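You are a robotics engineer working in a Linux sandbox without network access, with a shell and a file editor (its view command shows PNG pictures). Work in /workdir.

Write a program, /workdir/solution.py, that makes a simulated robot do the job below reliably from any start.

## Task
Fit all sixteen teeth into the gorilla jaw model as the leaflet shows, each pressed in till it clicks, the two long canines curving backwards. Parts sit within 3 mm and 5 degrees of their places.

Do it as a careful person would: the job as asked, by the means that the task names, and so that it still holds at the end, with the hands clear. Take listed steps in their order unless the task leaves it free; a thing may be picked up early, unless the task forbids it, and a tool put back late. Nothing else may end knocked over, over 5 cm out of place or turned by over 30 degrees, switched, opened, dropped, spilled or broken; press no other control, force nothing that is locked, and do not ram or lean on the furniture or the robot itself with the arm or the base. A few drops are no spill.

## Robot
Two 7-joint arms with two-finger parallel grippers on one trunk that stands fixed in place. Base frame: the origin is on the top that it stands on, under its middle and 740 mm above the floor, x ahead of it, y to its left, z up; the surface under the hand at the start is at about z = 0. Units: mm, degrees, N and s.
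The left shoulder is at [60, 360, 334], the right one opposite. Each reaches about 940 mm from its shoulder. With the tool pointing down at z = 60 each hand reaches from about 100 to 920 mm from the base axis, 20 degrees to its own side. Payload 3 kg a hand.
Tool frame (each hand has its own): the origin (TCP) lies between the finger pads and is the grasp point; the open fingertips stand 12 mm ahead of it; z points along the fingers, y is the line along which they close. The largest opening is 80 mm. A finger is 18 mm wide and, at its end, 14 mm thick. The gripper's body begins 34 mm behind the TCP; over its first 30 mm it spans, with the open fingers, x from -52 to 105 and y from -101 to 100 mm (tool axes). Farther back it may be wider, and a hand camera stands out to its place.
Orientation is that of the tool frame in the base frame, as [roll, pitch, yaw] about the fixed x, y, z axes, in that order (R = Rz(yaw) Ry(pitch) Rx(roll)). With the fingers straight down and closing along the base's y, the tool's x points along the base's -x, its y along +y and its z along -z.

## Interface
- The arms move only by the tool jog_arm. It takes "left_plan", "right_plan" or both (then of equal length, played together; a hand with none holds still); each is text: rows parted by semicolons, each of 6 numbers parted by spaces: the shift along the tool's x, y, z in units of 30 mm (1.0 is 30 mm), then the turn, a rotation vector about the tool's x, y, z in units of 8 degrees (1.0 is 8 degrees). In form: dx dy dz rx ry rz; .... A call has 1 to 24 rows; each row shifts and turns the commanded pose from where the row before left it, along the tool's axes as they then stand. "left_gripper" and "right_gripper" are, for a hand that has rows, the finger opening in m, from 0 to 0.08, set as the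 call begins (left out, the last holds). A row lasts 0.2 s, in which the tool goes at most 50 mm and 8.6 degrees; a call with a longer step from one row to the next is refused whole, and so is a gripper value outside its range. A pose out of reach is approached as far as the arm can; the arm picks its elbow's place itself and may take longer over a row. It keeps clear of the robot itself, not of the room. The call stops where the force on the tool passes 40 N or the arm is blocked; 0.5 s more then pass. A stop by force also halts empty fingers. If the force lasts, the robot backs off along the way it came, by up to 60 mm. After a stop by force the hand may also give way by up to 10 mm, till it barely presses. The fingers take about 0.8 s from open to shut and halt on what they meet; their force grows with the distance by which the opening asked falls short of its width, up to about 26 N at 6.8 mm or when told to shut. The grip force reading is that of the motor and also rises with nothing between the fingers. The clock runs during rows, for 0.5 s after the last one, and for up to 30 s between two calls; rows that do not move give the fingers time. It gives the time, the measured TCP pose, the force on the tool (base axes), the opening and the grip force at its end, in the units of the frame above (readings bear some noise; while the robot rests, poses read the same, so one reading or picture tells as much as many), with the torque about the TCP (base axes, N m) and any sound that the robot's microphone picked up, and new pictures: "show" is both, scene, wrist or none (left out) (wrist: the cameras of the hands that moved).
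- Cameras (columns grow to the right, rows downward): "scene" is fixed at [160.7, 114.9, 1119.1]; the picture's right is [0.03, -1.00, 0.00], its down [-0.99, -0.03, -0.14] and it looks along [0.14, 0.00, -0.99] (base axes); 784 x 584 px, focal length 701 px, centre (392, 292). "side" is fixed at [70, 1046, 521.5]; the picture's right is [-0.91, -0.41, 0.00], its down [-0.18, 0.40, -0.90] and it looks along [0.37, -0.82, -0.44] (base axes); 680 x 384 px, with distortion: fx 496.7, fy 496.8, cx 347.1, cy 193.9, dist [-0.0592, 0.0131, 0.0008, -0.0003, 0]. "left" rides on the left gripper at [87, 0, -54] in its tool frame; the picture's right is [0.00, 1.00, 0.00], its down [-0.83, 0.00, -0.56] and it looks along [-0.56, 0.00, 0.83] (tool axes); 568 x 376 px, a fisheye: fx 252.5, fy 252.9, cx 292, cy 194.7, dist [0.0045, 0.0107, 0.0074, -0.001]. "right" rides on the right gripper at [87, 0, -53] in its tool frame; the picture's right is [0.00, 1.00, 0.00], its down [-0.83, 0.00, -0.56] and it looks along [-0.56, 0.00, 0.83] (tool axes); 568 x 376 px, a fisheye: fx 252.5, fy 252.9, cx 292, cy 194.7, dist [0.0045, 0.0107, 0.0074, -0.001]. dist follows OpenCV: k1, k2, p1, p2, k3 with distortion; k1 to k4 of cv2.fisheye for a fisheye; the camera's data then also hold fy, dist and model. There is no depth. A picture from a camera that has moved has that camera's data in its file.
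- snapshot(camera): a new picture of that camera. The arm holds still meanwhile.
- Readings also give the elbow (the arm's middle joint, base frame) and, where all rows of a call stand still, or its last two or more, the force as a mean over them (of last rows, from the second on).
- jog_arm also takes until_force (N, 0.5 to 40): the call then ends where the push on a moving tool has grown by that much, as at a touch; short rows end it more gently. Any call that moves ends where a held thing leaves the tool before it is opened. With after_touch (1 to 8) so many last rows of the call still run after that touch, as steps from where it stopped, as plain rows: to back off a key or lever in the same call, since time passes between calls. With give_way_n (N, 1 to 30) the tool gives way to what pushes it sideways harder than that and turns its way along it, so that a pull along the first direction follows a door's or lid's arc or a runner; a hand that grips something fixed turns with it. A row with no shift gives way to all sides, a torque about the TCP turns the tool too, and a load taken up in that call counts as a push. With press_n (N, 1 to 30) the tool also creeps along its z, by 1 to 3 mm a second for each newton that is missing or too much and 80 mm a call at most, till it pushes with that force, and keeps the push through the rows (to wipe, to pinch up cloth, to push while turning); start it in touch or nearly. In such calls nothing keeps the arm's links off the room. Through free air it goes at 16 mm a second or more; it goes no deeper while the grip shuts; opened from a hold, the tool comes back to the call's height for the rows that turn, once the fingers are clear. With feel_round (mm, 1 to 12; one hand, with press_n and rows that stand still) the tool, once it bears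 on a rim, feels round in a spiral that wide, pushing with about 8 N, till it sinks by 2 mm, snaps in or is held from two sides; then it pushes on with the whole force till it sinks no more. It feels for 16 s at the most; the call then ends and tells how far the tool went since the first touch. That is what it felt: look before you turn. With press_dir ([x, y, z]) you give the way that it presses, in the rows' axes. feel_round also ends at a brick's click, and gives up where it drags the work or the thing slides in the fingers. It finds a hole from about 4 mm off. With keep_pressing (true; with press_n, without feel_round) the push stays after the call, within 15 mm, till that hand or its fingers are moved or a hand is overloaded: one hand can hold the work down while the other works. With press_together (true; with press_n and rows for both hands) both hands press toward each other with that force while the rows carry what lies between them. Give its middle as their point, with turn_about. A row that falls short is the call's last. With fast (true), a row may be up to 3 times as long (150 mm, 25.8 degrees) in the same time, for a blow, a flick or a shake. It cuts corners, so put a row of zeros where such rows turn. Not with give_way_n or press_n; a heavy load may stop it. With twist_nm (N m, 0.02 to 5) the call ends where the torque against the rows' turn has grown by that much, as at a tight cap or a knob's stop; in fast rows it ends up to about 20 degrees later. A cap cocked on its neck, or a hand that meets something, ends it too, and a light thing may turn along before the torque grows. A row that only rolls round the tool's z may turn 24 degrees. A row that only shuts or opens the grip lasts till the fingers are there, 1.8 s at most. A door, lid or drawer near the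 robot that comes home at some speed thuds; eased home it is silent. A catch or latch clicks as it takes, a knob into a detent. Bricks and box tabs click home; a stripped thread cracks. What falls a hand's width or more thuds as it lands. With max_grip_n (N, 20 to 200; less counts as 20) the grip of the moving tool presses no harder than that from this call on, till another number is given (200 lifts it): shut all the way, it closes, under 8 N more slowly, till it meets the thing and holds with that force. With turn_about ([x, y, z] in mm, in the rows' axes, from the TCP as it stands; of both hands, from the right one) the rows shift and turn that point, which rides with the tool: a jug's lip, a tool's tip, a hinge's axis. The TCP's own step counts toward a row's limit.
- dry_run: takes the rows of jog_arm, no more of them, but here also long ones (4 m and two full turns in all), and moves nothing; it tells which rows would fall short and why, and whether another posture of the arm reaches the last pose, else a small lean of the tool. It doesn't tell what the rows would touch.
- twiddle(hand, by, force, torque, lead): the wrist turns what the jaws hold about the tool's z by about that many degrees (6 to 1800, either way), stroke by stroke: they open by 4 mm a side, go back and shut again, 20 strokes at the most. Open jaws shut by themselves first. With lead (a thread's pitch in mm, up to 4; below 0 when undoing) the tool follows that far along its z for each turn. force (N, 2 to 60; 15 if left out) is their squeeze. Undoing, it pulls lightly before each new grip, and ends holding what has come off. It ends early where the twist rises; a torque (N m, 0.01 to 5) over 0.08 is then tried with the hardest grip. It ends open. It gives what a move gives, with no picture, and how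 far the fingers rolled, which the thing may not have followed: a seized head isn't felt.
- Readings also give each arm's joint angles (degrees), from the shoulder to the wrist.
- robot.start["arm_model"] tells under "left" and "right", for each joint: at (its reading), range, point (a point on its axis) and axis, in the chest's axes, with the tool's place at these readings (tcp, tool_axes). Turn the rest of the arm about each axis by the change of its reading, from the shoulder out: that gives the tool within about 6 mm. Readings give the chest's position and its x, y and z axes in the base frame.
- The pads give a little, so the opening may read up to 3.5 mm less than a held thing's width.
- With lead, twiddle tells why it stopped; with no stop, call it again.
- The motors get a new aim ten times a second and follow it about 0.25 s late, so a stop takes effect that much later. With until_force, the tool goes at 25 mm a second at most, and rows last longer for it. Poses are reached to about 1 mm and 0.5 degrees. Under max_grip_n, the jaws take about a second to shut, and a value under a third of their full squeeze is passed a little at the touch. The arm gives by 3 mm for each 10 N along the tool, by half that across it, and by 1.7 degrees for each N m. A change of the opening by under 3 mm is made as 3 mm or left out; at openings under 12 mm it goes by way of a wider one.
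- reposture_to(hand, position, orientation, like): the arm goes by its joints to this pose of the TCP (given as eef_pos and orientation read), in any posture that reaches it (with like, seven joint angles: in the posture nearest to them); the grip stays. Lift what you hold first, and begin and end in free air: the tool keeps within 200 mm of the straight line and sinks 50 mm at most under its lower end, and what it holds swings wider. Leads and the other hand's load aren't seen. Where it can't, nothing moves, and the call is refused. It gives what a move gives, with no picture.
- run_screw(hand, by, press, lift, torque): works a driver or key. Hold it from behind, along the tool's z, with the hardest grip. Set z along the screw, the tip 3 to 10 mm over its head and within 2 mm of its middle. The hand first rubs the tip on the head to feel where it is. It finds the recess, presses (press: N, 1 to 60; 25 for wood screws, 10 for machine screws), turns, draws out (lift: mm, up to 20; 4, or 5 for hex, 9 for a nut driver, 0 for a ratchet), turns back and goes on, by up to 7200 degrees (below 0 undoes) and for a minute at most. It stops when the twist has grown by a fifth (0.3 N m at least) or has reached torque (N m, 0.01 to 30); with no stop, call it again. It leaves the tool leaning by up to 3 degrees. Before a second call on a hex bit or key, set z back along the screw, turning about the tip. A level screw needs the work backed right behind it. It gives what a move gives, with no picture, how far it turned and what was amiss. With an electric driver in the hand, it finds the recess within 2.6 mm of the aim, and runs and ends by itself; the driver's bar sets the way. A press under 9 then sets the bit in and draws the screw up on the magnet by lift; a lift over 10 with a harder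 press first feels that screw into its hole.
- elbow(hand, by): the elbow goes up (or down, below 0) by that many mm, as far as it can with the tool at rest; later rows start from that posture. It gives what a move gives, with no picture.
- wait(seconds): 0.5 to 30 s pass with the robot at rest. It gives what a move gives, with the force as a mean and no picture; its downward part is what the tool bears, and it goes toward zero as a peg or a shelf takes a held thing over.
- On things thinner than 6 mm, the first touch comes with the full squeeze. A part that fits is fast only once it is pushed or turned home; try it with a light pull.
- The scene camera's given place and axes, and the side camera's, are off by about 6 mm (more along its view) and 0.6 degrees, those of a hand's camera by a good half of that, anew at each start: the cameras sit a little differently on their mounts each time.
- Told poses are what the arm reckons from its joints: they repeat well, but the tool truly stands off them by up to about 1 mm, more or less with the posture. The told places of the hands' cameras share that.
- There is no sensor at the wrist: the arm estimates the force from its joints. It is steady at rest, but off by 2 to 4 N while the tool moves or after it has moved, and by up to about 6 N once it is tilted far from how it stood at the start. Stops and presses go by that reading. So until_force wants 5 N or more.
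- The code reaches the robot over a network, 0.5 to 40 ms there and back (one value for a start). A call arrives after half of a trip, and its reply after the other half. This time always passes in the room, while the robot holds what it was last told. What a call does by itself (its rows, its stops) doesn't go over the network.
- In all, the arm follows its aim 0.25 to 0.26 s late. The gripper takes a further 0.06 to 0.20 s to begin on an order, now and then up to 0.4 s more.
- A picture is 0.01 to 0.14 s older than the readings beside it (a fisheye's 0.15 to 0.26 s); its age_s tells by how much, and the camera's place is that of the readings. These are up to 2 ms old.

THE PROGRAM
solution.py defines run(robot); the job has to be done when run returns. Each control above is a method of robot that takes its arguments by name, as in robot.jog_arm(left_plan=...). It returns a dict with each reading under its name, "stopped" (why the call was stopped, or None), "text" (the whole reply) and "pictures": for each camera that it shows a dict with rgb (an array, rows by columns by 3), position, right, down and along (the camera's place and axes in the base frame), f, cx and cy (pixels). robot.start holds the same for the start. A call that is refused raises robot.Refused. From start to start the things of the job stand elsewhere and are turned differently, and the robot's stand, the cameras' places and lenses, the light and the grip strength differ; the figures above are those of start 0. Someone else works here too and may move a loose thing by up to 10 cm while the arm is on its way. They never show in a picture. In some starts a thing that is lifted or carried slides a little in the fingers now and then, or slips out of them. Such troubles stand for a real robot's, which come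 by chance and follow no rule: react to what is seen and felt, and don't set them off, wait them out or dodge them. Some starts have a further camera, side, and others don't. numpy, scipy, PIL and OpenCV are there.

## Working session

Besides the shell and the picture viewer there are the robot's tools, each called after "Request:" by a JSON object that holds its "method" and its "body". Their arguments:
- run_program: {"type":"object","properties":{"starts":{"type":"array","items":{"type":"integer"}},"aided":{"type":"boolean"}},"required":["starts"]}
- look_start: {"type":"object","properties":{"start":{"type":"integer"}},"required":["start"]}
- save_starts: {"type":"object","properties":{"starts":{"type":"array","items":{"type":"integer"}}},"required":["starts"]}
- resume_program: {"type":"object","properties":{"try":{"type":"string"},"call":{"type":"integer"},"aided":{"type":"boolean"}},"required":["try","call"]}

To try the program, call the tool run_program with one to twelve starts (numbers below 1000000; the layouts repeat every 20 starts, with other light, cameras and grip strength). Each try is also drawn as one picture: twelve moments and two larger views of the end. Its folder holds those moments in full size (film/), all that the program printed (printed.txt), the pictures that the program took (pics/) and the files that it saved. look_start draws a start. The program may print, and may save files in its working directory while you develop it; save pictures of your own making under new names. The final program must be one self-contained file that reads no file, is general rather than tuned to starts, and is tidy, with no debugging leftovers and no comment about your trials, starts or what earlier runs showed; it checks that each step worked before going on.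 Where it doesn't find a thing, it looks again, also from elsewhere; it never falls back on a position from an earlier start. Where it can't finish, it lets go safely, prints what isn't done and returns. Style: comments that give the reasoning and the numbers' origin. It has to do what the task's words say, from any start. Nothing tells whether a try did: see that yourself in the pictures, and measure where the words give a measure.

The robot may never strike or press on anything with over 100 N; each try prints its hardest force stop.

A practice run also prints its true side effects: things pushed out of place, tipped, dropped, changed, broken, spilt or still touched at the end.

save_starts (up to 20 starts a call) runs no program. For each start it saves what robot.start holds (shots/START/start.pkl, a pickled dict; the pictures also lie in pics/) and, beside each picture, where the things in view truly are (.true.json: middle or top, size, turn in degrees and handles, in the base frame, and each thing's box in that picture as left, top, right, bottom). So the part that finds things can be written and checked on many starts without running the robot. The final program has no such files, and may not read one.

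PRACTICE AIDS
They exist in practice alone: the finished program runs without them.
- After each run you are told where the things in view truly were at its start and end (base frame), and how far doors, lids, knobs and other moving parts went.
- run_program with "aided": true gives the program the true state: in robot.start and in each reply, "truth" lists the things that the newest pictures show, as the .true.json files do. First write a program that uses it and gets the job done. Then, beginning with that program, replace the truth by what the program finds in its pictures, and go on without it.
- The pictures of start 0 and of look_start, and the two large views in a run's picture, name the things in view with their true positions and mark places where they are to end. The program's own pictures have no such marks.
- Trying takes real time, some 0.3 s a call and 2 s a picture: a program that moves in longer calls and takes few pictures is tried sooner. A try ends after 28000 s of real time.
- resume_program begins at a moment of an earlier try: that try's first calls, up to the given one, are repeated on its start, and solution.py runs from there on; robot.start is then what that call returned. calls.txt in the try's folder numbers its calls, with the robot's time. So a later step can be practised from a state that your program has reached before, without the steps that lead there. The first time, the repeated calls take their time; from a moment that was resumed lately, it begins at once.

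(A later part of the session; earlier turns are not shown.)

```bash
cd /workdir && cat src/h_job.py
```

```text
# ---------------------------------------------------------------- the job

TOUCH = 10.  # N; the force reading is off by up to 6 N with nothing touched


def find_held(view, guess, R, p, gap):
    """The tooth in a hand at this pose, for it may have slid or turned between the pads."""
    # In the fingers' shade a crown may look black, and its sides can't be told from the pads.
    side, view = np.array([[[-60, gap / 2 - 2, -40], [60, 60, 60]]]), copy(view)
    view.hand, view.evidence = [(R, p, side), (R @ rz(180), p, side)], view.evidence + view.shows["dark"][..., None]
    ray = unit(guess.middle - view.p)
    axes = np.c_[ray, R[:, 1], np.cross(ray, R[:, 1])]

    def rated(start, spread):
        tooth, met = fit_tooth(view, start, spread, axes=axes, reaches=(8, 6, 4, 3, 2))
        total, mean = Sketch(view, tooth).support(view.evidence)
        slid = np.hypot(length(tooth.middle - guess.middle) / 30, length(turn_of(tooth.R @ guess.R.T)) / 60)
        return total * met * np.exp(-slid ** 2) * (mean > .2), met, tooth

    # A picture tells little of depth and pitch, so the grip is believed as long as the outline agrees with it.
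    score, met, tooth = rated(guess, (.6, 1, 2, 3, 1, 2))
    if met > .75 and score > 0 and length(tooth.middle - guess.middle) < 2.5:
        return tooth
    starts = [guess, tooth]
    for roll, count in ((0, 6), (-40, 2), (40, 2)):  # taken by two corners, it rolls till its sides lie on the pads
        rolled = guess.turned(turn(roll * guess.R[:, 2]), guess.p)
        moved = [rolled.turned(turn(pitch * R[:, 1]), guess.middle).moved(np.eye(3), R @ (x, 0, z))
                 for x, z, pitch in grid(range(-12, 13, 4), range(-8, 13, 4), range(-45, 46, 15))]
        starts += sorted(moved, key=lambda start: -Sketch(view, start).support(view.evidence)[0])[:count]
    score, met, tooth = max([(1.1 * score, met, tooth)] + [rated(start, (3, 1, 3, 3, 8, 3)) for start in starts],
                            key=lambda option: option[0])
    if score <= 0 or met < .45:
        raise Setback(f"the {guess.kind} doesn't show in the hand")
    return tooth


class Job:
    def __init__(self, robot):
        self.robot, readings = robot, dict(robot.start)
        self.arms = [Arm(robot, name, readings) for name in ("left", "right")]
        self.world = self.planner = None
        self.lost = dict.fromkeys(ORDER, 0)  # teeth that even a search of the whole table didn't turn up
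        self.hints = []  # where a tooth was last seen before it went missing

    # ------------------------------------------------------------ going about

    @staticmethod
    def rise(arm):
        """To the height of travel; each time that the robot balks, 20 mm more towards the middle of the reach."""
        (R, p), slant = arm.aim, 20 * min(arm.balks, 4)
        high = arm.above(R, p) + np.clip(arm.shoulder + (400, 0, 0) - p, -slant, slant) * (1, 1, 0)
        if length((high - p)[:2]) > 1 and p[2] < TRAVEL - HOVER:
            with suppress(Setback):  # straight out of its place first, as far as that goes
                arm.reach(R, p + HOVER * UP)
        if p[2] < TRAVEL - 1:
            arm.reach(R, high)

    def travel(self, stop):
        """Up, and over to the place above a stop. The other arm waits aside."""
        for arm in sorted(self.arms, key=lambda arm: arm is stop.arm):
            goal = stop if arm is stop.arm else arm.rest
            high = arm.above(goal.R, goal.p)
            if length(arm.aim[1] - high) > 3 or length(turn_of(arm.aim[0].T @ goal.R)) > 1:
                self.rise(arm)
                *detour, last = self.planner.route(arm, goal.q)
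                for q in detour:
                    arm.swing(q)
                arm.swing(last, (goal.R, high))

    def hover(self, stop, height):
        """Come to at least this height over a stop and take a picture. Empty fingers open wide, out of the view."""
        self.travel(stop)
        arm, obstacles, p = stop.arm, self.world.obstacles(stop.tooth), stop.p + height * UP
        boxes = hand_boxes(0, stop.gap if arm.load else 80.)
        # Where they have no room for that, the hand stays higher up, or else further back.
        places = [p + more * UP - back * stop.R[:, 2] * (1, 1, 0)
                  for back in (0, 15, 30, 45) for more in np.arange(0, max(TRAVEL - p[2], 1), 10)]
        p = next((place for place in places if hand_room(obstacles, boxes, stop.R, place) > 3), places[-1])
        arm.reach(stop.R, p, gap=None if arm.load else 80., rest=3)  # a picture is up to 0.26 s old
        return arm.look()

    def look_at(self, point, arms, distance=250., azimuth=0., slope=85.):
        """A picture of a point, from as near this direction as an arm can go."""
        stops = [Stop(*looking(point, distance + back, azimuth + aside, slope - flatter),
                      abs(aside) / 15 + flatter / 8 + back / 20)
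                 for aside in range(-150, 181, 30) for flatter in (0, 15, 30) for back in (0, 60)]
        stop = self.planner.best([stop for stop in stops if stop.p[2] >= TRAVEL], arms)
        if stop is None:
            raise Setback("no arm can look there")
        return self.hover(stop, 0.)

    # ------------------------------------------------------------ seeing

    def survey(self):
        """Find the fixtures in the scene picture, then everything more exactly with the hands."""
        for arm in self.arms:  # over the leaflet, which is 260 mm high, and aside
            arm.reach(arm.aim[0], np.r_[arm.aim[1][:2], 380.])
        for arm in self.arms:
            p = PARK * (1, arm.side, 1)
            arm.swing(arm.solve(DOWN[None], p[None])[0][0], (DOWN, p))
        scene = View(self.robot.snapshot(camera="scene")["pictures"]["scene"])
        jaw = Jaw(*search(scene, Jaw, (400, 0), (280, 450), range(0, 360, 3), 4), Jaw.SOCKETS)
        # Begun at the end nearer the camera's post, the incisors leave the hand room to lean away from that.
        if length(jaw.place([1, 0, 0])) < length(jaw.p):
            jaw.holes = [replace(socket, x=-socket.x) for socket in jaw.holes]
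        racks = [Rack(*search(scene, Rack, (400, jaw.p[1] + arm.side * 330), (280, 260), range(0, 180, 3), 4), [])
                 for arm in self.arms]
        leaflet = Leaflet(*search(scene, Leaflet, (580, 0), (160, 450), range(-20, 21, 2), 5), [])
        self.world = world = World(jaw, racks, leaflet)
        world.widen(scene)
        if "side" in self.robot.start["pictures"]:
            x, y, z = self.robot.start["pictures"]["side"]["position"]
            world.furniture = np.vstack([world.furniture, post(x, y, 50, z + 40)])
        self.planner = Planner(world, self.arms)
        for arm, rack in zip(self.arms, racks):
            self.survey_side(arm, rack)
        view = self.look_at(leaflet.p, self.arms, 330, slope=70)  # teeth may lie at its foot, where every mm counts
        leaflet.yaw, leaflet.p = search(view, Leaflet, leaflet.p, (21, 21), leaflet.yaw + np.arange(-8, 9) / 2, 1.5)
        world.take_in(view)

    def survey_side(self, arm, rack):
        """Look at the jaw and a rack from all round; their rims also tell how the camera sits on the hand."""
        world, jaw = self.world, self.world.jaw
        views = [self.look_at(jaw.p + 50 * UP, [arm], 230, azimuth * arm.side, slope)
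                 for azimuth, slope in ((0, 70), (-70, 60), (60, 80))]
        before = jaw.p
        jaw.yaw, jaw.p = search(views[0], Jaw, jaw.p, (36, 36), jaw.yaw + np.arange(-4, 5), 1.5)
        arm.mount = adjust(views, [(jaw, jaw.holes)], world.solids, arm.mount)[0]
        if arm is self.arms[0]:  # the scene camera errs alike for all that it shows
            for fixture in (world.leaflet, *world.racks):
                fixture.p = fixture.p + (jaw.p - before) * (1, 1, 0)
        views.append(self.look_at(rack.p, [arm], 290))
        rack.yaw, rack.p = search(views[-1], Rack, rack.p, (36, 36), rack.yaw + np.arange(-4, 5), 1.5)
        adjust(views[-1:], [(rack, [])], world.solids)
        rack.holes = read_holes(views[-1], rack)
        # From over its corners, for a rack hides the teeth that lie against it.
        views += [self.look_at(rack.p + (x, y * arm.side, 0), [arm], 270)
                  for x, y in ((90, -130), (-70, -130), (-70, 130), (90, 130))]
        arm.mount, met = adjust(views, [(jaw, jaw.holes), (rack, rack.holes)], world.solids, arm.mount, 3., (3, 2, 2))
        if (met[:, 1] < .6 * met[:, 0]).any():
            raise Setback("the jaw or a rack isn't where it seemed to be")
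        for view in views:
            world.take_in(view)

    def refresh(self, view, fixture, point):
        """Refit a fixture to its rims near a point. False where they don't show as they should."""
        holes = [hole for hole in self.world.empty(fixture)
                 if length(fixture.local(point)[:2] - (hole.x, hole.y)) < 90]
        before = fixture.yaw, fixture.p
        for reaches in ((5, 4, 3, 2), (12, 8, 5, 4, 3, 2)):  # from very near, 3 mm make over 10 pixels
            (seen, met), = adjust([view], [(fixture, holes)], self.world.solids, loose=2., reaches=reaches)[1]
            if seen >= 8 and met >= .55 * seen:
                return True
            fixture.yaw, fixture.p = before
            if seen < 8:  # too little of it is in view to tell
                return True
        return False

    def find_again(self, fixture, arms):
        """Look for a fixture that seems to have been moved, by 10 cm at the most. True if it has been."""
        view, before = self.look_at(fixture.p + fixture.TOP * UP, arms, 330), fixture.place(fixture.BLOCKS[0])
        if not self.refresh(view, fixture, fixture.p):
            fixture.yaw, fixture.p = search(view, type(fixture), fixture.p, (130, 130),
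                                            fixture.yaw + np.arange(-40, 41, 2), 2)
            adjust([view], [(fixture, self.world.empty(fixture))], self.world.solids)
        self.world.take_in(view)
        return length(fixture.place(fixture.BLOCKS[0]) - before).max() > 4

    def follow(self, view, point, search_lost=True):
        """Keep up with the fixtures near a point: they are light, and a finger or somebody may have moved them.

        True if a hand has gone off to look for one.
        """
        lost = [fixture for fixture in self.world.fixtures
                if fixture.covers(point, 45) and not self.refresh(view, fixture, point) and search_lost]
        if any([self.find_again(fixture, self.arms) for fixture in lost]):
            raise Setback("a rack or the jaw has been moved")
        return bool(lost)

    def missing(self, kind):
        """How many teeth of a kind are neither fitted nor known to be anywhere."""
        return len(self.world.open_sockets(kind)) - sum(t.kind == kind and t.trust > .3 for t in self.world.teeth)

    def seek(self, azimuth=0.):
        """Look at all that is doubtful, where a tooth was lost, and then everywhere, till none is missing."""
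        world, looked = self.world, []
        everywhere = list(grid(np.linspace(260, world.edge - 150, 3), np.arange(-600, 601, 200), [0]))
        while any(self.missing(kind) > self.lost[kind] for kind in ORDER):
            doubtful = [t.middle for t in world.teeth if t.trust <= .3] + [s[:3] for s in world.strays]
            here = (self.hints or [world.jaw.p])[-1]
            points = [(p, 200.) for p in sorted(doubtful, key=lambda p: length(p - here))] + [
                (p, 300.) for p in self.hints[::-1] + sorted(everywhere, key=lambda p: length(p - here))]
            points = [(p, d) for p, d in points if all(length((p - q)[:2]) > 30 or d < e for q, e in looked)]
            if not points:
                break
            looked.append(points[0])
            with suppress(Setback):  # a place that can't be looked at is left out
                point, distance = points[0]
                view = self.look_at(point, self.arms, distance, azimuth)
                self.follow(view, point)
                world.take_in(view)
        self.hints, self.lost = [], {kind: max(self.missing(kind), 0) for kind in ORDER}

    def inspect(self):
        """See from above that every tooth that clicked is in its socket; if not, that socket is open again."""
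        world, jaw = self.world, self.world.jaw
        view = self.look_at(jaw.p + jaw.TOP * UP, self.arms, 230)
        self.follow(view, jaw.p)
        for socket in list(world.fitted):
            rows, columns, labels = Sketch(view, jaw.seated(socket)).pixels()
            if view.shows["ivory"][rows, columns][labels == LABELS.index("ivory")].mean() < .25:
                world.fitted.remove(socket)

    # ------------------------------------------------------------ taking and bringing

    @staticmethod
    def alike(stop, other):
        """So that a picture taken for the one serves for the other."""
        return (stop.arm is other.arm and length((stop.p - other.p)[:2]) < 15
                and length(turn_of(stop.R.T @ other.R)) < 20)

    def approach(self, stop, plan):
        """Bring a hand over a tooth. plan gives the possible stops for it, and is asked again after a close look."""
        world, daring = self.world, self.planner.daring + 1  # a close look makes things surer
        for look in range(4):
            tooth, view = stop.tooth, self.hover(stop, HOVER)
            away = self.follow(view, tooth.p, search_lost=look == 0)
            if view.plain(tooth, world.solids() + world.pale_solids()) > .6:  # else the last picture has to do
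                tooth.trust = 0.
            world.take_in(view)
            same = [t for t in world.teeth
                    if t.kind == tooth.kind and length(t.middle - tooth.middle) < 14 and t.trust > .3]
            if not same:
                self.hints.append(tooth.middle)
                raise Setback(f"the {tooth.kind} isn't where it was")
            self.planner.daring = daring
            before, stop = stop, min(plan(same[0]), key=self.planner.effort, default=None)
            if stop is None:
                raise Setback(f"from close by, there is no room to take the {tooth.kind}")
            if self.alike(stop, before) and not away:
                stop.arm.grip(stop.gap)
                stop.arm.reach(stop.R, np.r_[stop.p[:2], stop.arm.aim[1][2]])
                return stop
        raise Setback(f"the plan for the {tooth.kind} doesn't settle")

    def take(self, stop):
        arm, tooth = stop.arm, stop.tooth
        reply = arm.move(stop.R, stop.p, until_force=TOUCH)
        if reply["stopped"]:
            self.planner.barred.append(stop)
            raise Setback(f"the hand met something on its way down to the {tooth.kind}")
        arm.confirm(reply)
        width = arm.grip(0)
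        self.world.teeth.remove(tooth)
        self.hints.append(tooth.middle)
        arm.load = stop
        if not min(2 * tooth.shape.half.min(), stop.hold.width) - 5 < width < stop.hold.width + 3:
            arm.release(stop.gap)
            self.world.teeth.append(replace(tooth, trust=0.))
            raise Setback(f"the fingers missed the {tooth.kind}")

    def bring(self, take, targets):
        """Carry the held tooth over the best target and aim there from a picture; gives the stop to go down to."""
        arm, kind = take.arm, take.tooth.kind
        stop, sought = self.planner.best(list(targets(take.hold)), [arm]), []
        for _ in range(5):
            if stop is None:
                raise Setback(f"the {kind} can't be brought anywhere as it is held")
            # With its tip 25 mm over the rim, the root doesn't hide the hole from the camera.
            view = self.hover(stop, 25 + SHAPES[kind].depth - stop.drop)
            if not arm.holding():
                raise Setback(f"the {kind} slipped out")
            R, p = arm.pose()
            held = find_held(view, arm.load.hold.tooth(kind, R, p), R, p, arm.read("finger_gap"))
            hold = Hold(held.R.T @ R, (p - held.p) @ held.R, take.hold.width)
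            arm.load, view.hand[-1] = replace(take, hold=hold), held.solid(.5)
            away = not self.refresh(view, stop.fixture, stop.tooth.p) and stop.fixture not in sought
            if away:
                sought.append(stop.fixture)
                self.find_again(stop.fixture, [arm])
            before, stop = stop, self.planner.best(list(targets(hold)), [arm])
            if stop and self.alike(stop, before) and not away:
                return stop
        raise Setback(f"the aim for the {kind} doesn't settle")

    @staticmethod
    def enter(stop, short):
        """Lower a root into its hole, to this much short of the stop.

        Where the tip meets the rim, it is tried nearer the camera and farther from it:
        that is the way in which a picture errs most. A tip finds its hole from 2.4 mm off.
        """
        arm, along = stop.arm, unit(stop.R[:, 0] * (1, 1, 0))
        rim = stop.p[2] - stop.drop + stop.tooth.shape.depth  # the TCP's height at which the tip is level with it
        for aside in (0, 3, -3, 6, -6):
            p = stop.p + aside * along
            arm.reach(stop.R, np.r_[p[:2], max(arm.aim[1][2], rim + 5)])
            arm.move(stop.R, p + short * UP, until_force=TOUCH)
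            if not arm.holding():
                break
            if arm.pose()[1][2] < rim - 5:
                return
            arm.reach(stop.R, np.r_[p[:2], max(arm.aim[1][2], rim) + 5])
        raise Setback(f"the {stop.tooth.kind}'s root didn't find the hole")

    def leave(self, stop):
        """Let go of the tooth at a stop. It is looked at again before it is next taken."""
        failures = stop.arm.load.tooth.failures
        stop.arm.release(stop.gap)
        self.world.teeth.append(replace(stop.tooth, trust=.5, failures=failures))

    def stand_up(self, take, targets):
        """From lying to standing in a rack."""
        self.take(take)
        stop = self.bring(take, targets)
        self.enter(stop, 0.)
        self.leave(stop)

    def fit(self, take, targets):
        """From standing to its socket."""
        self.take(take)
        stop = self.bring(take, targets)
        arm, clicks = stop.arm, stop.arm.clicks
        self.enter(stop, 3.)
        # The arm is a spring of 3 mm for each 10 N, so steps of 2 mm raise the push by 7 N each.
        # A socket takes up to 25 N, and the reading may be 6 N off.
        for _ in range(14):
            if arm.clicks > clicks or arm.read("contact_force")[2] > 32 or not arm.holding():
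                break
            if arm.shift(-2 * UP, step=1.)["stopped"]:
                break
        arm.move(*arm.pose())  # take the push off before the fingers let go
        if arm.clicks == clicks:
            self.leave(stop)
            raise Setback(f"the {take.tooth.kind} didn't click")
        arm.release(stop.gap)
        self.world.fitted.append(stop.hole)

    def shift(self, take, targets):
        """From a tight place to a clearing."""
        self.take(take)
        stop = self.planner.best(list(targets(take.hold)), [take.arm])
        if stop is None:
            raise Setback(f"no clearing is in reach of the {take.tooth.kind}")
        self.set_down(stop)

    def drag(self, stop):
        """Out of a corner, with the fingertips: slowly, and no further if it catches on something."""
        arm, tooth = stop.arm, stop.tooth
        idle = arm.read("contact_force")[2]
        if arm.move(stop.R, stop.p, until_force=TOUCH)["stopped"]:
            for _ in range(2):  # it has met the tooth early: set the push to what was meant
                arm.shift((.3 * (arm.read("contact_force")[2] - idle) - (stop.press or -1)) * UP)
        arm.shift(stop.way, step=2., until_force=1.5 * TOUCH)
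        arm.shift(30 * UP)
        self.planner.strokes.append(stop)
        self.world.teeth.remove(tooth)
        self.world.teeth.append(replace(tooth.moved(np.eye(3), stop.way / 2), trust=0.))
        self.seek()
        for stayed in [seen for seen in self.world.teeth if length(seen.middle - tooth.middle) < 5]:
            stayed.failures = tooth.failures
            raise Setback(f"the {tooth.kind} didn't come along")

    def set_down(self, stop):
        arm = stop.arm
        self.travel(stop)
        arm.reach(stop.R, stop.p + HOVER * UP)
        if not arm.holding():
            raise Setback("the tooth slipped out")
        arm.move(stop.R, stop.p, until_force=TOUCH)
        self.leave(stop)

    def let_go(self):
        """Put back what a hand still holds; or note where it fell."""
        for arm in [arm for arm in self.arms if arm.load]:
            arm.grip(0)  # a stop may have halted the empty fingers
            if arm.holding():
                self.set_down(arm.load)
            else:
                self.hints.append(arm.aim[1] * (1, 1, 0))
                arm.load = None

    # ------------------------------------------------------------ the whole

    def moves(self, kind):
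        """Groups of moves that bring a tooth of this kind nearer its socket, the more direct ones first.

        A move is a tooth, what gives the stops to begin it with, and what carries it out from one of them.
        """
        world, planner = self.world, self.planner

        def carry(tooth, finish, holds, targets):
            return tooth, lambda seen: planner.pairs(seen, holds, targets, self.arms), partial(finish, targets=targets)

        def clear(tooth):
            return carry(tooth, self.shift, level_holds, partial(spot_stops, planner.spots(tooth)))

        def topple(tooth):
            return carry(tooth, self.shift, partial(level_holds, leans=(30, 45)),
                         partial(topple_stops, kind, planner.clearings(tooth.p, tooth)[:40:4]))

        # First those that have fallen across the sockets, or that the fitted ones would shut in.
        urgent = [tooth for tooth in world.teeth if tooth.floor == Jaw.TOP or planner.shut_in(tooth)]
        yield [clear(tooth) for tooth in urgent]
        yield [(tooth, planner.drags, self.drag) for tooth in urgent]
        teeth = [tooth for tooth in world.teeth if tooth.kind == kind]
        yield [carry(tooth, self.fit, upright_holds, partial(planner.socket_stops, kind))
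               for tooth in teeth if tooth.tilt < 30]
        seats = planner.seats(kind)
        yield [carry(tooth, self.stand_up, upright_holds if tooth.tilt < 30 else leaning_holds,
                     partial(rack_stops, seats)) for tooth in teeth if tooth.tilt < 135]
        yield [topple(tooth) for tooth in teeth if tooth.tilt > 110]  # on its cusps or its blade
        # A tooth in a tight place is moved to a clearing; failing that, one that may be in its way.
        near = 130 if planner.daring else 60  # in the way of a hand that lies nearly flat, or just of the fingers
        others = [other for other in world.teeth if other not in teeth
                  and (other.floor or any(length(other.middle - tooth.middle) < near for tooth in teeth))]
        lying = [tooth for group in (teeth, others) for tooth in sorted(group, key=lambda tooth: tooth.failures)
                 if tooth.tilt >= 30 and (seats or tooth.floor)]
        for tooth in lying:
            yield [clear(tooth)]
        for tooth in lying:
            yield [(tooth, planner.drags, self.drag)]

    def advance(self, kind):
        """Make the best move for this kind. False where there is none."""
        # A tooth that keeps failing waits till all else has been tried; so does a move with hardly any berth.
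        for patience, daring in ((4, 0.), (9, 0.), (12, 2.2)):
            self.planner.daring = daring
            for group in self.moves(kind):
                options = [(stop, plan, move) for tooth, plan, move in group
                           if tooth.failures < patience for stop in plan(tooth)]
                if options:
                    stop, plan, move = min(options, key=lambda option: option[0].cost + option[0].tooth.failures)
                    stop.tooth.failures += 1
                    move(self.approach(stop, plan))
                    self.hints, self.planner.doubt = [], 0
                    return True
        return False

    def fit_all(self, kind):
        searches = 0
        for tooth in self.world.teeth:  # being moved out of another's way doesn't count against it
            tooth.failures = 0
        for _ in range(60):
            try:
                self.let_go()
                if not self.world.open_sockets(kind):
                    self.inspect()
                    if not self.world.open_sockets(kind):
                        return
                self.seek(120. * searches)
                if not self.advance(kind):
                    searches += 1
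                    if searches == 3:
                        return
                    self.lost[kind] = 0
                    for tooth in self.world.teeth:  # nothing can be done as things seem: look afresh
                        tooth.trust *= tooth.kind != kind
            except Setback as setback:
                print(f"Beginning anew: {setback}.")
                self.planner.rethink()

    def persist(self, step):
        """Try a step up to three times."""
        for _ in range(3):
            try:
                step()
                return True
            except Setback as setback:
                print(f"Trying again: {setback}.")
        return False

    def run(self):
        if not self.persist(self.survey):
            print("Not done: the jaw and the racks weren't found, so no tooth is fitted.")
            return
        for kind in 2 * ORDER:  # what had to be left out may be within reach once the other teeth are out of its way
            if self.world.open_sockets(kind):
                self.fit_all(kind)
        self.persist(self.let_go)
        for arm in self.arms:
            self.persist(partial(self.travel, arm.rest))
        undone = [socket.kind for socket in self.world.jaw.holes if socket not in self.world.fitted]
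        print(f"Not done: {', '.join(undone)}." if undone else "All sixteen teeth have clicked home.")


def run(robot):
    Job(robot).run()
```

```bash
cd /workdir && cat src/g_plan.py
```

```text
# ---------------------------------------------------------------- planning

HOVER = 50.  # a grip is aimed from a picture taken this much higher: over all loose teeth
PRESS = 2.   # the arm gives by 3 mm for each 10 N, so this much past a touch makes about 7 N
PARK = np.array([380., 620., 330.])  # beside the racks and out of the scene camera's view


@dataclass(eq=False)
class Hold:
    """A way to hold a tooth: the tool's pose in the tooth's frame, and the width between the pads."""
    R: np.ndarray
    p: np.ndarray
    width: float
    cost: float = 0.

    @classmethod
    def of(cls, tooth, R, p, cost):
        """The hold of a tool at this pose, once it is centred on what its pads will meet."""
        local = (tooth.shape.vertices @ tooth.R.T + tooth.p - p) @ R
        across = local[(abs(local[:, 0]) < 10) & (local[:, 2] < 12), 1]
        p = p + R[:, 1] * (across.max() + across.min()) / 2
        return cls(tooth.R.T @ R, (p - tooth.p) @ tooth.R, np.ptp(across), cost)

    def tool(self, tooth):
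        return tooth.R @ self.R, tooth.R @ self.p + tooth.p

    def tooth(self, kind, R, p):
        return Tooth(kind, R @ self.R.T, p - R @ self.R.T @ self.p)


@dataclass(eq=False)
class Stop:
    """A pose to grip, let go or look from. Costs are in units of an awkward posture."""
    R: np.ndarray
    p: np.ndarray
    cost: float
    hold: Hold = None
    slack: float = 4.         # each finger opens by this much
    tooth: Tooth = None       # the tooth as it is, or is to be, at rest there
    fixture: Fixture = None
    hole: Hole = None
    drop: float = 0.          # it is let go this much higher
    way: np.ndarray = None    # the stroke that drags it from there,
    press: float = 0.         # with the fingers this much lower than where they first touch it
    arm: Arm = None
    q: np.ndarray = None      # joint angles at the height of travel above it

    @property
    def gap(self):
        return self.hold.width + 2 * self.slack if self.hold else 80.

    def boxes(self):
        return hand_boxes(self.hold.width if self.hold else 80., self.gap)

    def tips(self):
        corners = self.boxes()[0, CORNERS]
        return np.vstack([corners, corners * (1, -1, 1)]) @ self.R.T + self.p


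def looking(point, distance, azimuth, slope):
    """The tool pose from which its camera, at (87, 0, -54) and turned by 34 degrees, looks at a point."""
    R = rz(azimuth) @ ry(slope - 56) @ DOWN
    return R, point - R @ (np.array([87, 0, -54]) + distance * np.array([-.56, 0, .83]))


def leaning_holds(tooth):
    """Across a lying crown, the hand leaning over from the crown's side with its camera up.

    The more it leans now, the less it has to lean the other way to stand the tooth
    up. Past 50 degrees the gripper's body meets the table.
    """
    heading = rz(bearing(tooth.R[:, 2]))
    for lean in range(20, 51, 5):
        R, p = heading @ ry(lean) @ DOWN, tooth.middle + 3 * heading[:, 0]
        p[2] = max(p[2] + 2, tooth.floor + underside(FINGERS, R) + .3)
        yield Hold.of(tooth, R, p, 1. * (lean > 45))


def upright_holds(tooth):
    """From behind a standing crown, closing across the row that it is meant for.

    At 15 mm over the neck the fingertips stay 3 mm off the rack; a canine's tip
    also has to stay off the gripper's body. A shift along the row gives a
    neighbour room, for a finger is wider than an incisor. A lean along the row
    is for sockets so near the robot that an upright hand can't get there.
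    """
    height, across = 15.5 if tooth.kind == "canine" else 15., 0 if tooth.kind == "incisor" else 90
    for yaw, shift, lean in itertools.product((across, across + 180), (0, -3, 3, -6.5, 6.5), (0, -20, 20)):
        row = tooth.R @ rz(yaw)
        R = row @ ry(lean) @ DOWN
        touch = tooth.p + row @ (shift, 0, height - 9 + abs(lean) / 8)  # 9 mm ahead of the TCP; a corner dips
        yield Hold.of(tooth, R, touch - 9 * R[:, 2], (abs(shift) + abs(lean)) / 5)


def level_holds(tooth, leans=(0, 15, 30, 45)):
    """Any grip on a lying tooth in which the pads meet it squarely enough, just to move it."""
    skin = np.vstack([tooth.skin(), tooth.shape.vertices @ tooth.R.T + tooth.p])
    widest = 31 if tooth.kind == "canine" else 45  # taken by its point, a canine spins out of the fingers
    for yaw, lean in itertools.product(range(0, 360, 10), leans):  # leaning helps at the ends of the reach
        R = rz(bearing(tooth.R[:, 2]) + yaw) @ ry(lean) @ DOWN
        endwise = abs(R[:, 1] @ tooth.R[:, 2])
        lowest = max(tooth.floor + underside(FINGERS, R) + .5, skin[:, 2].max() - 29)
        for shift, height in itertools.product(range(-20, 21, 4), (lowest, lowest + 6)):
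            p = np.r_[tooth.middle[:2], height] + shift * unit(R[:, 0] * (1, 1, 0))
            local = (skin - p) @ R
            local = local[(abs(local[:, 0]) < 13) & (local[:, 2] < 15)]  # the pads and 3 to 4 mm round them
            if len(local) < 20:
                continue
            # Both contacts have to lie well within the pads and face each other; rubber holds a slope of 0.5.
            one, other = (local[side * local[:, 1] > (side * local[:, 1]).max() - .6][:, ::2] for side in (1, -1))
            one, other = (touch[(abs(touch[:, 0]) < 6) & (touch[:, 1] < 10.5)] for touch in (one, other))
            skew = length(one[:, None] - other).min(initial=99) / np.ptp(local[:, 1])
            if skew < .5 and 9 < np.ptp(local[:, 1]) < widest:
                hold = Hold.of(tooth, R, p, 5 * skew + abs(shift) / 8 + 2.5 * endwise + lean / 40)
                # Taken endwise by less than its whole length, a molar is a wedge and pops out.
                if tooth.kind != "molar" or endwise < .5 or hold.width > 36.3:
                    yield hold


def grips(tooth, holds):
    """With room for the error of a picture on either side, or with little of it where things are tight."""
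    return [Stop(*hold.tool(tooth), hold.cost + cost, hold, slack, tooth)
            for hold in holds for slack, cost in ((5.5, 0), (2.5, 1.5))]


def rack_stops(seats, hold):
    """Where to let go so that the root is in a hole and the tooth drops the last few mm by itself."""
    for rack, hole, flip, cost in seats:
        seat = rack.seated(hole, flip)
        back = -hold.tool(seat)[0][:, 2]
        lean = angle_between(back, UP)
        # The root's taper lets the tooth lean too, which spares the hand as much.
        for ease in (0, 7, 14) if lean > 20 else (0,):
            tooth = seat.turned(turn(ease * unit(np.cross(back, UP) + 1e-9)), seat.p)
            R, p = hold.tool(tooth)
            drop = max(3 + ease / 4, Rack.TOP + rack.p[2] + 1 + underside(hand_boxes(0, 40)[:3], R) - p[2])
            if drop < seat.shape.depth - 6:
                # Centre the part of the root that is just inside the rim.
                by = drop * UP + (drop + 2) * tooth.R[:, 2] * (1, 1, 0)
                yield Stop(R, p + by, cost + ease / 6 + drop / 8 + max(lean - ease - 30, 0) / 10,
                           hold, 4., seat, rack, hole, drop)


def spot_stops(spots, hold):
    return [Stop(*hold.tool(spot), cost, hold, 4., spot) for spot, cost in spots]


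def topple_stops(kind, places, hold):
    """Where a hand that now leans the other way lets go of a tooth, so that it falls off its cusps on its side."""
    for (place, cost), yaw in itertools.product(places, range(0, 360, 45)):
        R = rz(yaw) @ ry(-30) @ DOWN  # any further, and the camera meets the table
        p = place + UP * max(1 - hold.tooth(kind, R, place).skin()[:, 2].min(), underside(FINGERS, R) + .5)
        tooth = hold.tooth(kind, R, p)
        if tooth.tilt < 125:  # else it would fall back
            yield Stop(R, p, cost + abs(tooth.tilt - 80) / 10, hold, 4., tooth)  # at about 80 they lie best


def rakes(tooth, escapes):
    """How the shut fingers can draw a lying tooth along: poses, how far they press, and strokes with their costs.

    Best, they reach down behind it and rake it towards the wrist. Where there is no room
    for that they bear on it, for their rubber holds it better than the mat does.
    """
    skin, shut, axis = tooth.skin(), hand_boxes(0, 0), tooth.R[:, 2]
    top = skin[skin[:, 2].argmax()]
    for yaw, lean, aside in itertools.product(range(0, 360, 15), range(0, 61, 15), (-8, 0, 8)):
        level, R, slope = rz(yaw) @ DOWN, rz(yaw) @ ry(lean) @ DOWN, np.tan(np.radians(lean)) + 1e-6
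        inward = [(way, cost + 5 * (1 + unit(way) @ level[:, 0]) + lean / 30)
                  for way, cost in escapes if unit(way) @ level[:, 0] < -.6]
        for past in range(3 if lean else -9, 34, 6):  # from the top to the fingertips' lower edge
            # That edge can sink till the tooth meets their end or their face, or till they near the floor.
            edge = top + level @ (past, aside, 0)
            x, y, z = ((skin - edge) @ level).T
            touch, free = ((z + np.maximum(x * slope, -(x + berth) / slope))[abs(y) < 14].min() - berth
                           for berth in (0, 1.5))
            p = edge - R @ (-9, 0, 12)
            deepest = min(top[2] - tooth.floor - 3, p[2] - underside(shut, R) - .1)
            # A stroke that passes over 10 mm from the tooth's middle only spins it, or misses it.
            ways = [(way, cost + wide / 6) for way, cost in inward
                    if (wide := abs(unit(way) @ rz(90) @ (tooth.middle - edge))) < 10]
            if min(free, deepest) > top[2] - tooth.middle[2] - 1:
                yield R, p - min(free, deepest) * UP, 0., ways
                break
            if past == -9:  # flat on its top; drawn across its length, it rolls and falls behind
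                yield R, p - (touch + PRESS) * UP, PRESS, [
                    (way, cost + 3 + 3 * length(np.cross(unit(way), axis)) + abs(aside) / 8) for way, cost in escapes]
            elif lean and past < 10 and deepest > 2:  # not lengthwise: it may tip up and wedge under a leaning finger
                sink = min(touch + PRESS, deepest)
                yield R, p - sink * UP, PRESS, [(way, cost + 2 + 5 * np.exp(1 - sink / 3))
                                                for way, cost in ways if abs(unit(way) @ axis) < .75]


def shoves(tooth, escapes):
    """Like rakes, but pushing with a finger's back: that way round they are narrow, to follow a tooth along a wall."""
    skin, shut = padded(tooth.skin(), 1), hand_boxes(0, 0)
    for (way, cost), yaw, aside in itertools.product(escapes, (75, 90, 105, 255, 270, 285), range(-8, 9, 4)):
        heading = rz(bearing(way))
        R, low = heading @ rz(yaw) @ DOWN, np.r_[tooth.middle[:2], tooth.floor + 15]  # the tips 3 mm off the floor
        behind = (low + heading @ (-back, aside, 0) for back in itertools.count(24, 3))
        yield R, next(p for p in behind if hand_room(skin, shut, R, p) > 0), 0., [(way, cost + 1 + abs(aside) / 4)]


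class Planner:
    """Picks, among the ways to make a move, the one with the most room and the easiest postures."""

    def __init__(self, world, arms):
        self.world, self.arms = world, arms
        self.chance, self.whim = np.random.default_rng(0), np.zeros(13)
        self.doubt = 0    # how many setbacks there have been in a row
        self.daring = 0.  # by how much the berths are cut
        self.verdicts = {}  # of shut_in, which takes a second
        self.strokes = []  # the stops from which teeth have been dragged
        self.barred = []  # grips on the way down to which the hand met something
        self.parked = {}  # for each arm, the other one at rest, as obstacles
        for arm, other in zip(arms, arms[::-1]):
            p = PARK * (1, other.side, 1)
            other.rest = Stop(DOWN, p, 0., arm=other, q=other.solve(DOWN[None], p[None])[0][0])
            hand = padded(p + grid([0], [-50, 50], [70]), 70)
            # Its shoulder is a drum 260 mm long, on the second joint's axis.
            drum = padded(other.shoulder + np.outer([-70, -35, 35, 70], other.chain(other.rest.q[None])[3][0, 1]), 65)
            self.parked[arm] = np.vstack([np.c_[other.balls(other.rest.q)[0], LINK_RADII - 15], hand, drum,
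                                          post(*other.shoulder[:2], 88, 600)])

    def rethink(self):
        """After a setback chance has a say in the costs, or the same plan would fail the same way."""
        self.doubt, self.whim = self.doubt + 1, self.chance.normal(size=13)

    def room(self, stop, obstacles):
        room = hand_room(obstacles, stop.boxes(), stop.R, stop.p)
        if any(length(stop.p - old.p) < 4 and abs(stop.R - old.R).max() < .1 for old in self.barred):
            return -np.inf
        # A fingertip's corner fits between the points that stand for a fixture.
        return min(room, -self.world.depth(stop.tips()) - FINGERS[0, 6]) if abs(room) < 5 else room

    def reachable(self, stops, arms, without=None):
        """The cheaper stops, once for each arm that can come down on them, with the cost of that added."""
        obstacles, result = self.world.obstacles(without), []
        rooms = [self.room(stop, obstacles) for stop in stops]
        stops = sorted((replace(stop, cost=stop.cost + np.exp(-room / 3))
                        for stop, room in zip(stops, rooms) if room >= -self.daring), key=lambda stop: stop.cost)
        tall = obstacles[obstacles[:, 2] + obstacles[:, 3] > 45][::2]
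        for arm in arms:
            found = []
            for first in range(0, len(stops), 250):
                if len(found) < 20:
                    found += self.postured(stops[first:first + 250], arm, np.vstack([tall, self.parked[arm]]))
            result += found
        return result

    def postured(self, stops, arm, obstacles):
        R, p = np.array([stop.R for stop in stops]), np.array([stop.p for stop in stops])
        # The stop itself, the place from which it is looked at, and the one where travel ends.
        hover, high = p + np.clip(TRAVEL - p[:, 2:], 0, HOVER) * UP, arm.above(R, p)
        low_q, low_strain = arm.solve(R, p)
        hover_q, hover_strain = arm.solve(R, hover, low_q)
        high_q, high_strain = arm.solve(R, high, hover_q)
        strain = (low_strain + hover_strain + high_strain) / 3
        balls = np.array([arm.balls(q) for q in (low_q, hover_q, high_q)])
        for i, stop in enumerate(stops):
            room = link_room(obstacles, balls[:, i]) if strain[i] < 7 else 0
            checks = ((obstacles, high[i]), (obstacles, (2 * hover[i] + high[i]) / 3), (self.parked[arm], hover[i]))
            if room > 0 and all(hand_room(things, stop.boxes(), stop.R, way) > 0 for things, way in checks):
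                whim = min(self.doubt, 4) / 2 * np.sin(self.whim @ np.r_[stop.R.ravel(), stop.p / 100, arm.side])
                shy = sum(4 * np.exp(-length(balls[:, i, 0] - place).min() / 60) for place in arm.balked)
                yield replace(stop, cost=stop.cost + strain[i] + 1.5 * np.exp(-room / 30) + whim + shy,
                              arm=arm, q=high_q[i])

    def effort(self, stop):
        """A stop's cost with that of getting there, so that a plan stays unless there is a reason."""
        R, p = stop.arm.aim
        return stop.cost + 2 * min(length(turn_of(R.T @ stop.R)) / 20, 1) + 2 * min(length((p - stop.p)[:2]) / 40, 1)

    def best(self, stops, arms):
        return min(self.reachable(stops, arms), key=self.effort, default=None)

    def onward(self, holds, targets, arms, tooth):
        """For each hold and arm, the cost of its best target."""
        puts = self.reachable([stop for hold in holds for stop in targets(hold)], arms, tooth)
        return {(put.hold, put.arm): put.cost for put in sorted(puts, key=lambda put: -put.cost)}

    def pairs(self, tooth, holds, targets, arms):
        """The grips on a tooth from which the same arm can go on to a target, with its cost added."""
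        takes = sorted(self.reachable(grips(tooth, holds(tooth)), arms, tooth), key=self.effort)
        for first in (0, 20, 40):
            batch = [take for arm in arms for take in [take for take in takes if take.arm is arm][first:first + 20]]
            onward = self.onward(dict.fromkeys(take.hold for take in batch), targets, arms, tooth)
            if found := [take for take in batch if (take.hold, take.arm) in onward]:
                break
        return [replace(take, cost=take.cost + onward[take.hold, take.arm]) for take in found]

    def socket_stops(self, kind, hold):
        """The next socket on either side. The camera should see it, past the teeth that are in."""
        jaw, solids = self.world.jaw, self.world.solids()
        free = self.world.open_sockets(kind)
        for i, socket in enumerate(free):
            if all(np.hypot(socket.x - s.x, socket.y - s.y) > 35 for s in free[:i]):
                for flip in SHAPES[kind].flips:
                    seat = jaw.seated(socket, flip)
                    R, p = hold.tool(seat)
                    rim = jaw.place(hole_border(jaw, socket)[0]) + UP
                    hidden = blocked(p + R @ (87, 0, -54) + 42 * UP, rim, solids).mean()
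                    yield Stop(R, p, 2 * hidden + i / 10, hold, 3.5, seat, jaw, socket)

    def seats(self, kind, without=None):
        """The empty rack holes from which some arm could take such a tooth to a socket, and at what cost."""
        seats = []
        for rack in self.world.racks:
            for hole in self.world.empty(rack, without):
                for flip in (0, 180) if hole.kind == kind else ():
                    if flip not in SHAPES[kind].flips[1:]:  # else it looks the same, and costs the same
                        cost = min((take.cost for take in self.deliveries(rack.seated(hole, flip))), default=np.inf)
                    seats.append((rack, hole, flip, cost))
        return [seat for seat in seats if seat[3] < np.inf]

    def deliveries(self, tooth):
        return self.pairs(tooth, upright_holds, partial(self.socket_stops, tooth.kind), self.arms)

    def shut_in(self, tooth):
        """Whether a lying tooth couldn't be taken with 2 mm to spare once all up to its kind are fitted."""
        jaw, kinds = self.world.jaw, ORDER[:ORDER.index(tooth.kind) + 1]
        if tooth not in self.verdicts:
            later = copy(self)
            later.world, later.daring = copy(self.world), -2.
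            later.world.teeth, later.world.fitted = [], [socket for socket in jaw.holes if socket.kind in kinds]
            near = tooth.tilt >= 30 and jaw.covers(tooth.middle, 100)  # the hand is about twice that wide
            self.verdicts[tooth] = near and not later.reachable(grips(tooth, level_holds(tooth)), self.arms)
        return self.verdicts[tooth]

    def clearings(self, near, without=None):
        """The nearest places on the table with room all round for a tooth and the fingers."""
        obstacles, places = self.world.obstacles(without), grid(np.arange(200, 641, 30), np.arange(-660, 661, 30), [0])
        obstacles = obstacles[obstacles[:, 2] < 150][::3]
        room = np.array([(length(place[:2] - obstacles[:, :2]) - obstacles[:, 3]).min() for place in places])
        # A tooth that falls may roll 200 mm, so the table's ends and the arms' bases are shunned.
        brink = np.minimum(abs(places[:, 1:2] - self.world.span).min(1), places[:, 0] - 60)
        cost = length(places[:, :2] - near[:2]) / 150 + np.maximum(90 - room, 0) / 20 + np.maximum(250 - brink, 0) / 40
        free = (room > 45) & self.world.on_table(places, 80) & ~np.any(
            [fixture.covers(places, 30) for fixture in self.world.fixtures], 0)
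        return [(places[i], cost[i]) for i in np.argsort(cost) if free[i]]

    def spots(self, tooth):
        """Ways to lay a tooth on a clearing from which it can then be stood up with ease."""
        flat, seats, spots = tooth.moved(np.eye(3), -tooth.floor * UP), self.seats(tooth.kind, tooth), []
        options = [(replace(flat.turned(rz(heading), flat.middle), floor=0.), place, cost)
                   for place, cost in self.clearings(tooth.p, tooth)[:60:4] for heading in range(0, 360, 30)
                   if 30 < heading < 330 or length((place - tooth.middle)[:2]) > 45]  # not just as it lies
        options = [(t.moved(np.eye(3), (place - t.middle) * (1, 1, 0)), cost) for t, place, cost in options]
        onward = self.onward(list(leaning_holds(tooth)), partial(rack_stops, seats), self.arms, tooth)
        for arm in self.arms:
            cost, hold = min(((cost, hold) for (hold, by), cost in onward.items() if by is arm),
                             key=lambda pair: pair[0] + pair[1].cost, default=(0, None))
            takes = self.reachable([Stop(*hold.tool(t), cost + more, hold, 12., t) for t, more in options]
                                   if hold else [], [arm], tooth)
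            spots += [(take.tooth, take.cost) for take in sorted(takes, key=lambda take: take.cost)[:8]]
        return spots + [(spot, cost + 12) for spot, cost in options[::7]]  # else anywhere, to plan on from there

    def escapes(self, tooth):
        """The strokes of 40 mm along which a tooth is free to slide, with a cost for the best that lies that way.

        Going back to where it was dragged from costs more, or it would go to and fro in a narrow lane.
        """
        obstacles, skin = self.world.obstacles(tooth), tooth.skin()
        tree, found = cKDTree(obstacles[:, :3]), []

        def room(way):
            apart, nearest = tree.query(skin + way)
            return min((apart - obstacles[nearest, 3]).min(), -self.world.depth(skin + way))

        def cramp(way):
            """From how few sides an upright hand could take it there; none can within 330 mm of its shoulder."""
            p = np.r_[(tooth.middle + way)[:2], tooth.floor + 15]
            tight = np.mean([hand_room(obstacles, hand_boxes(20, 50), rz(yaw) @ DOWN, p) < 0
                             for yaw in range(0, 360, 30)])
            return 6 * tight + sum(max(330 - length((p - arm.shoulder)[:2]), 0) for arm in self.arms) / 30

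        least = min(room(0 * UP), 2) - 1
        for way in [rz(heading) @ (40, 0, 0) for heading in range(0, 360, 15)]:
            free = list(itertools.takewhile(lambda share: room(share * way) > least and self.world.on_table(
                tooth.middle + share * way, 20), np.arange(.25, 3.1, .25)))
            if free[3:]:
                back = sum(5 * np.exp(-length(tooth.middle + way - old.tooth.middle) / 30) for old in self.strokes)
                found.append((way, back + min(cramp(share * way) + share for share in free[3::4])))
        return found

    def drags(self, tooth):
        """Where to set the shut fingers at a tooth that they can't get round, and which way to draw it."""
        obstacles, escapes = self.world.obstacles(tooth), self.escapes(tooth)
        shut, stops = hand_boxes(0, 0), []
        for R, p, press, ways in itertools.chain(rakes(tooth, escapes), shoves(tooth, escapes)):
            if ways and hand_room(obstacles, shut, R, p) >= -self.daring:
                clear = ((way, cost) for way, cost in sorted(ways, key=lambda pair: pair[1]) if all(
                    hand_room(obstacles, shut, R, p + share * way) > -1 - self.daring for share in (.25, .5, .75, 1)))
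                # What has been tried from here before hasn't helped.
                shy = sum(4 * np.exp(-(length(turn_of(R.T @ old.R)) + length(p - old.p)) / 30) for old in self.strokes)
                stops += [Stop(R, p, cost + shy, Hold(R, p, 0.), 0., tooth, way=way, press=press)
                          for way, cost in itertools.islice(clear, 2)]
        ends = self.reachable([replace(stop, p=stop.p + stop.way) for stop in stops], self.arms, tooth)
        ends = {(end.hold, end.arm) for end in ends}
        return [stop for stop in self.reachable(stops, self.arms, tooth) if (stop.hold, stop.arm) in ends]

    def route(self, arm, goal):
        """Joint angles to pass so that the hand stays high and clear: straight, else by a lifted detour."""
        start, boxes = arm.read("joint angles"), hand_boxes(0, 80)
        obstacles = self.world.obstacles()
        obstacles = np.vstack([obstacles[obstacles[:, 2] + obstacles[:, 3] > 45][::2], self.parked[arm]])

        def rooms(q):
            R, p = arm.chain(q)[:2]
            return np.array([(hand_room(obstacles, boxes, *pose), link_room(obstacles, balls),
                              pose[1][2] - TRAVEL + 30) for *pose, balls in zip(R, p, arm.balls(q))])

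        least = np.minimum(rooms(np.array([start, goal])).min(0) - 3, (12, 5, 10))
        for attempt, size in enumerate(np.r_[0, np.linspace(.3, 1.6, 120), np.linspace(.3, 1.6, 120)]):
            # Leaning the shoulder back and folding the elbow draws the hand up and in.
            aside = size * (self.chance.normal(size=7) * (8, 6, 8, 8, 8, 12, 0) + (0, -14, 0, 8, 0, 0, 0))
            # Out of a twisted posture, some joints have to turn before the others.
            ahead = (attempt > 120) * self.chance.uniform(size=7) * (goal - start)
            way = [start, goal] if size == 0 else [start, *np.clip([start + ahead + aside, goal + aside],
                                                                   arm.low + 6, arm.high - 6), goal]
            legs = (np.linspace(a, b, int((abs(b - a) / (3, 3, 3, 3, 6, 6, 10)).max()) + 2)
                    for a, b in zip(way, way[1:]))
            if all((rooms(leg) >= least).all() for leg in legs):
                return way[1:]
        raise Setback(f"the {arm.name} arm finds no clear way")
```

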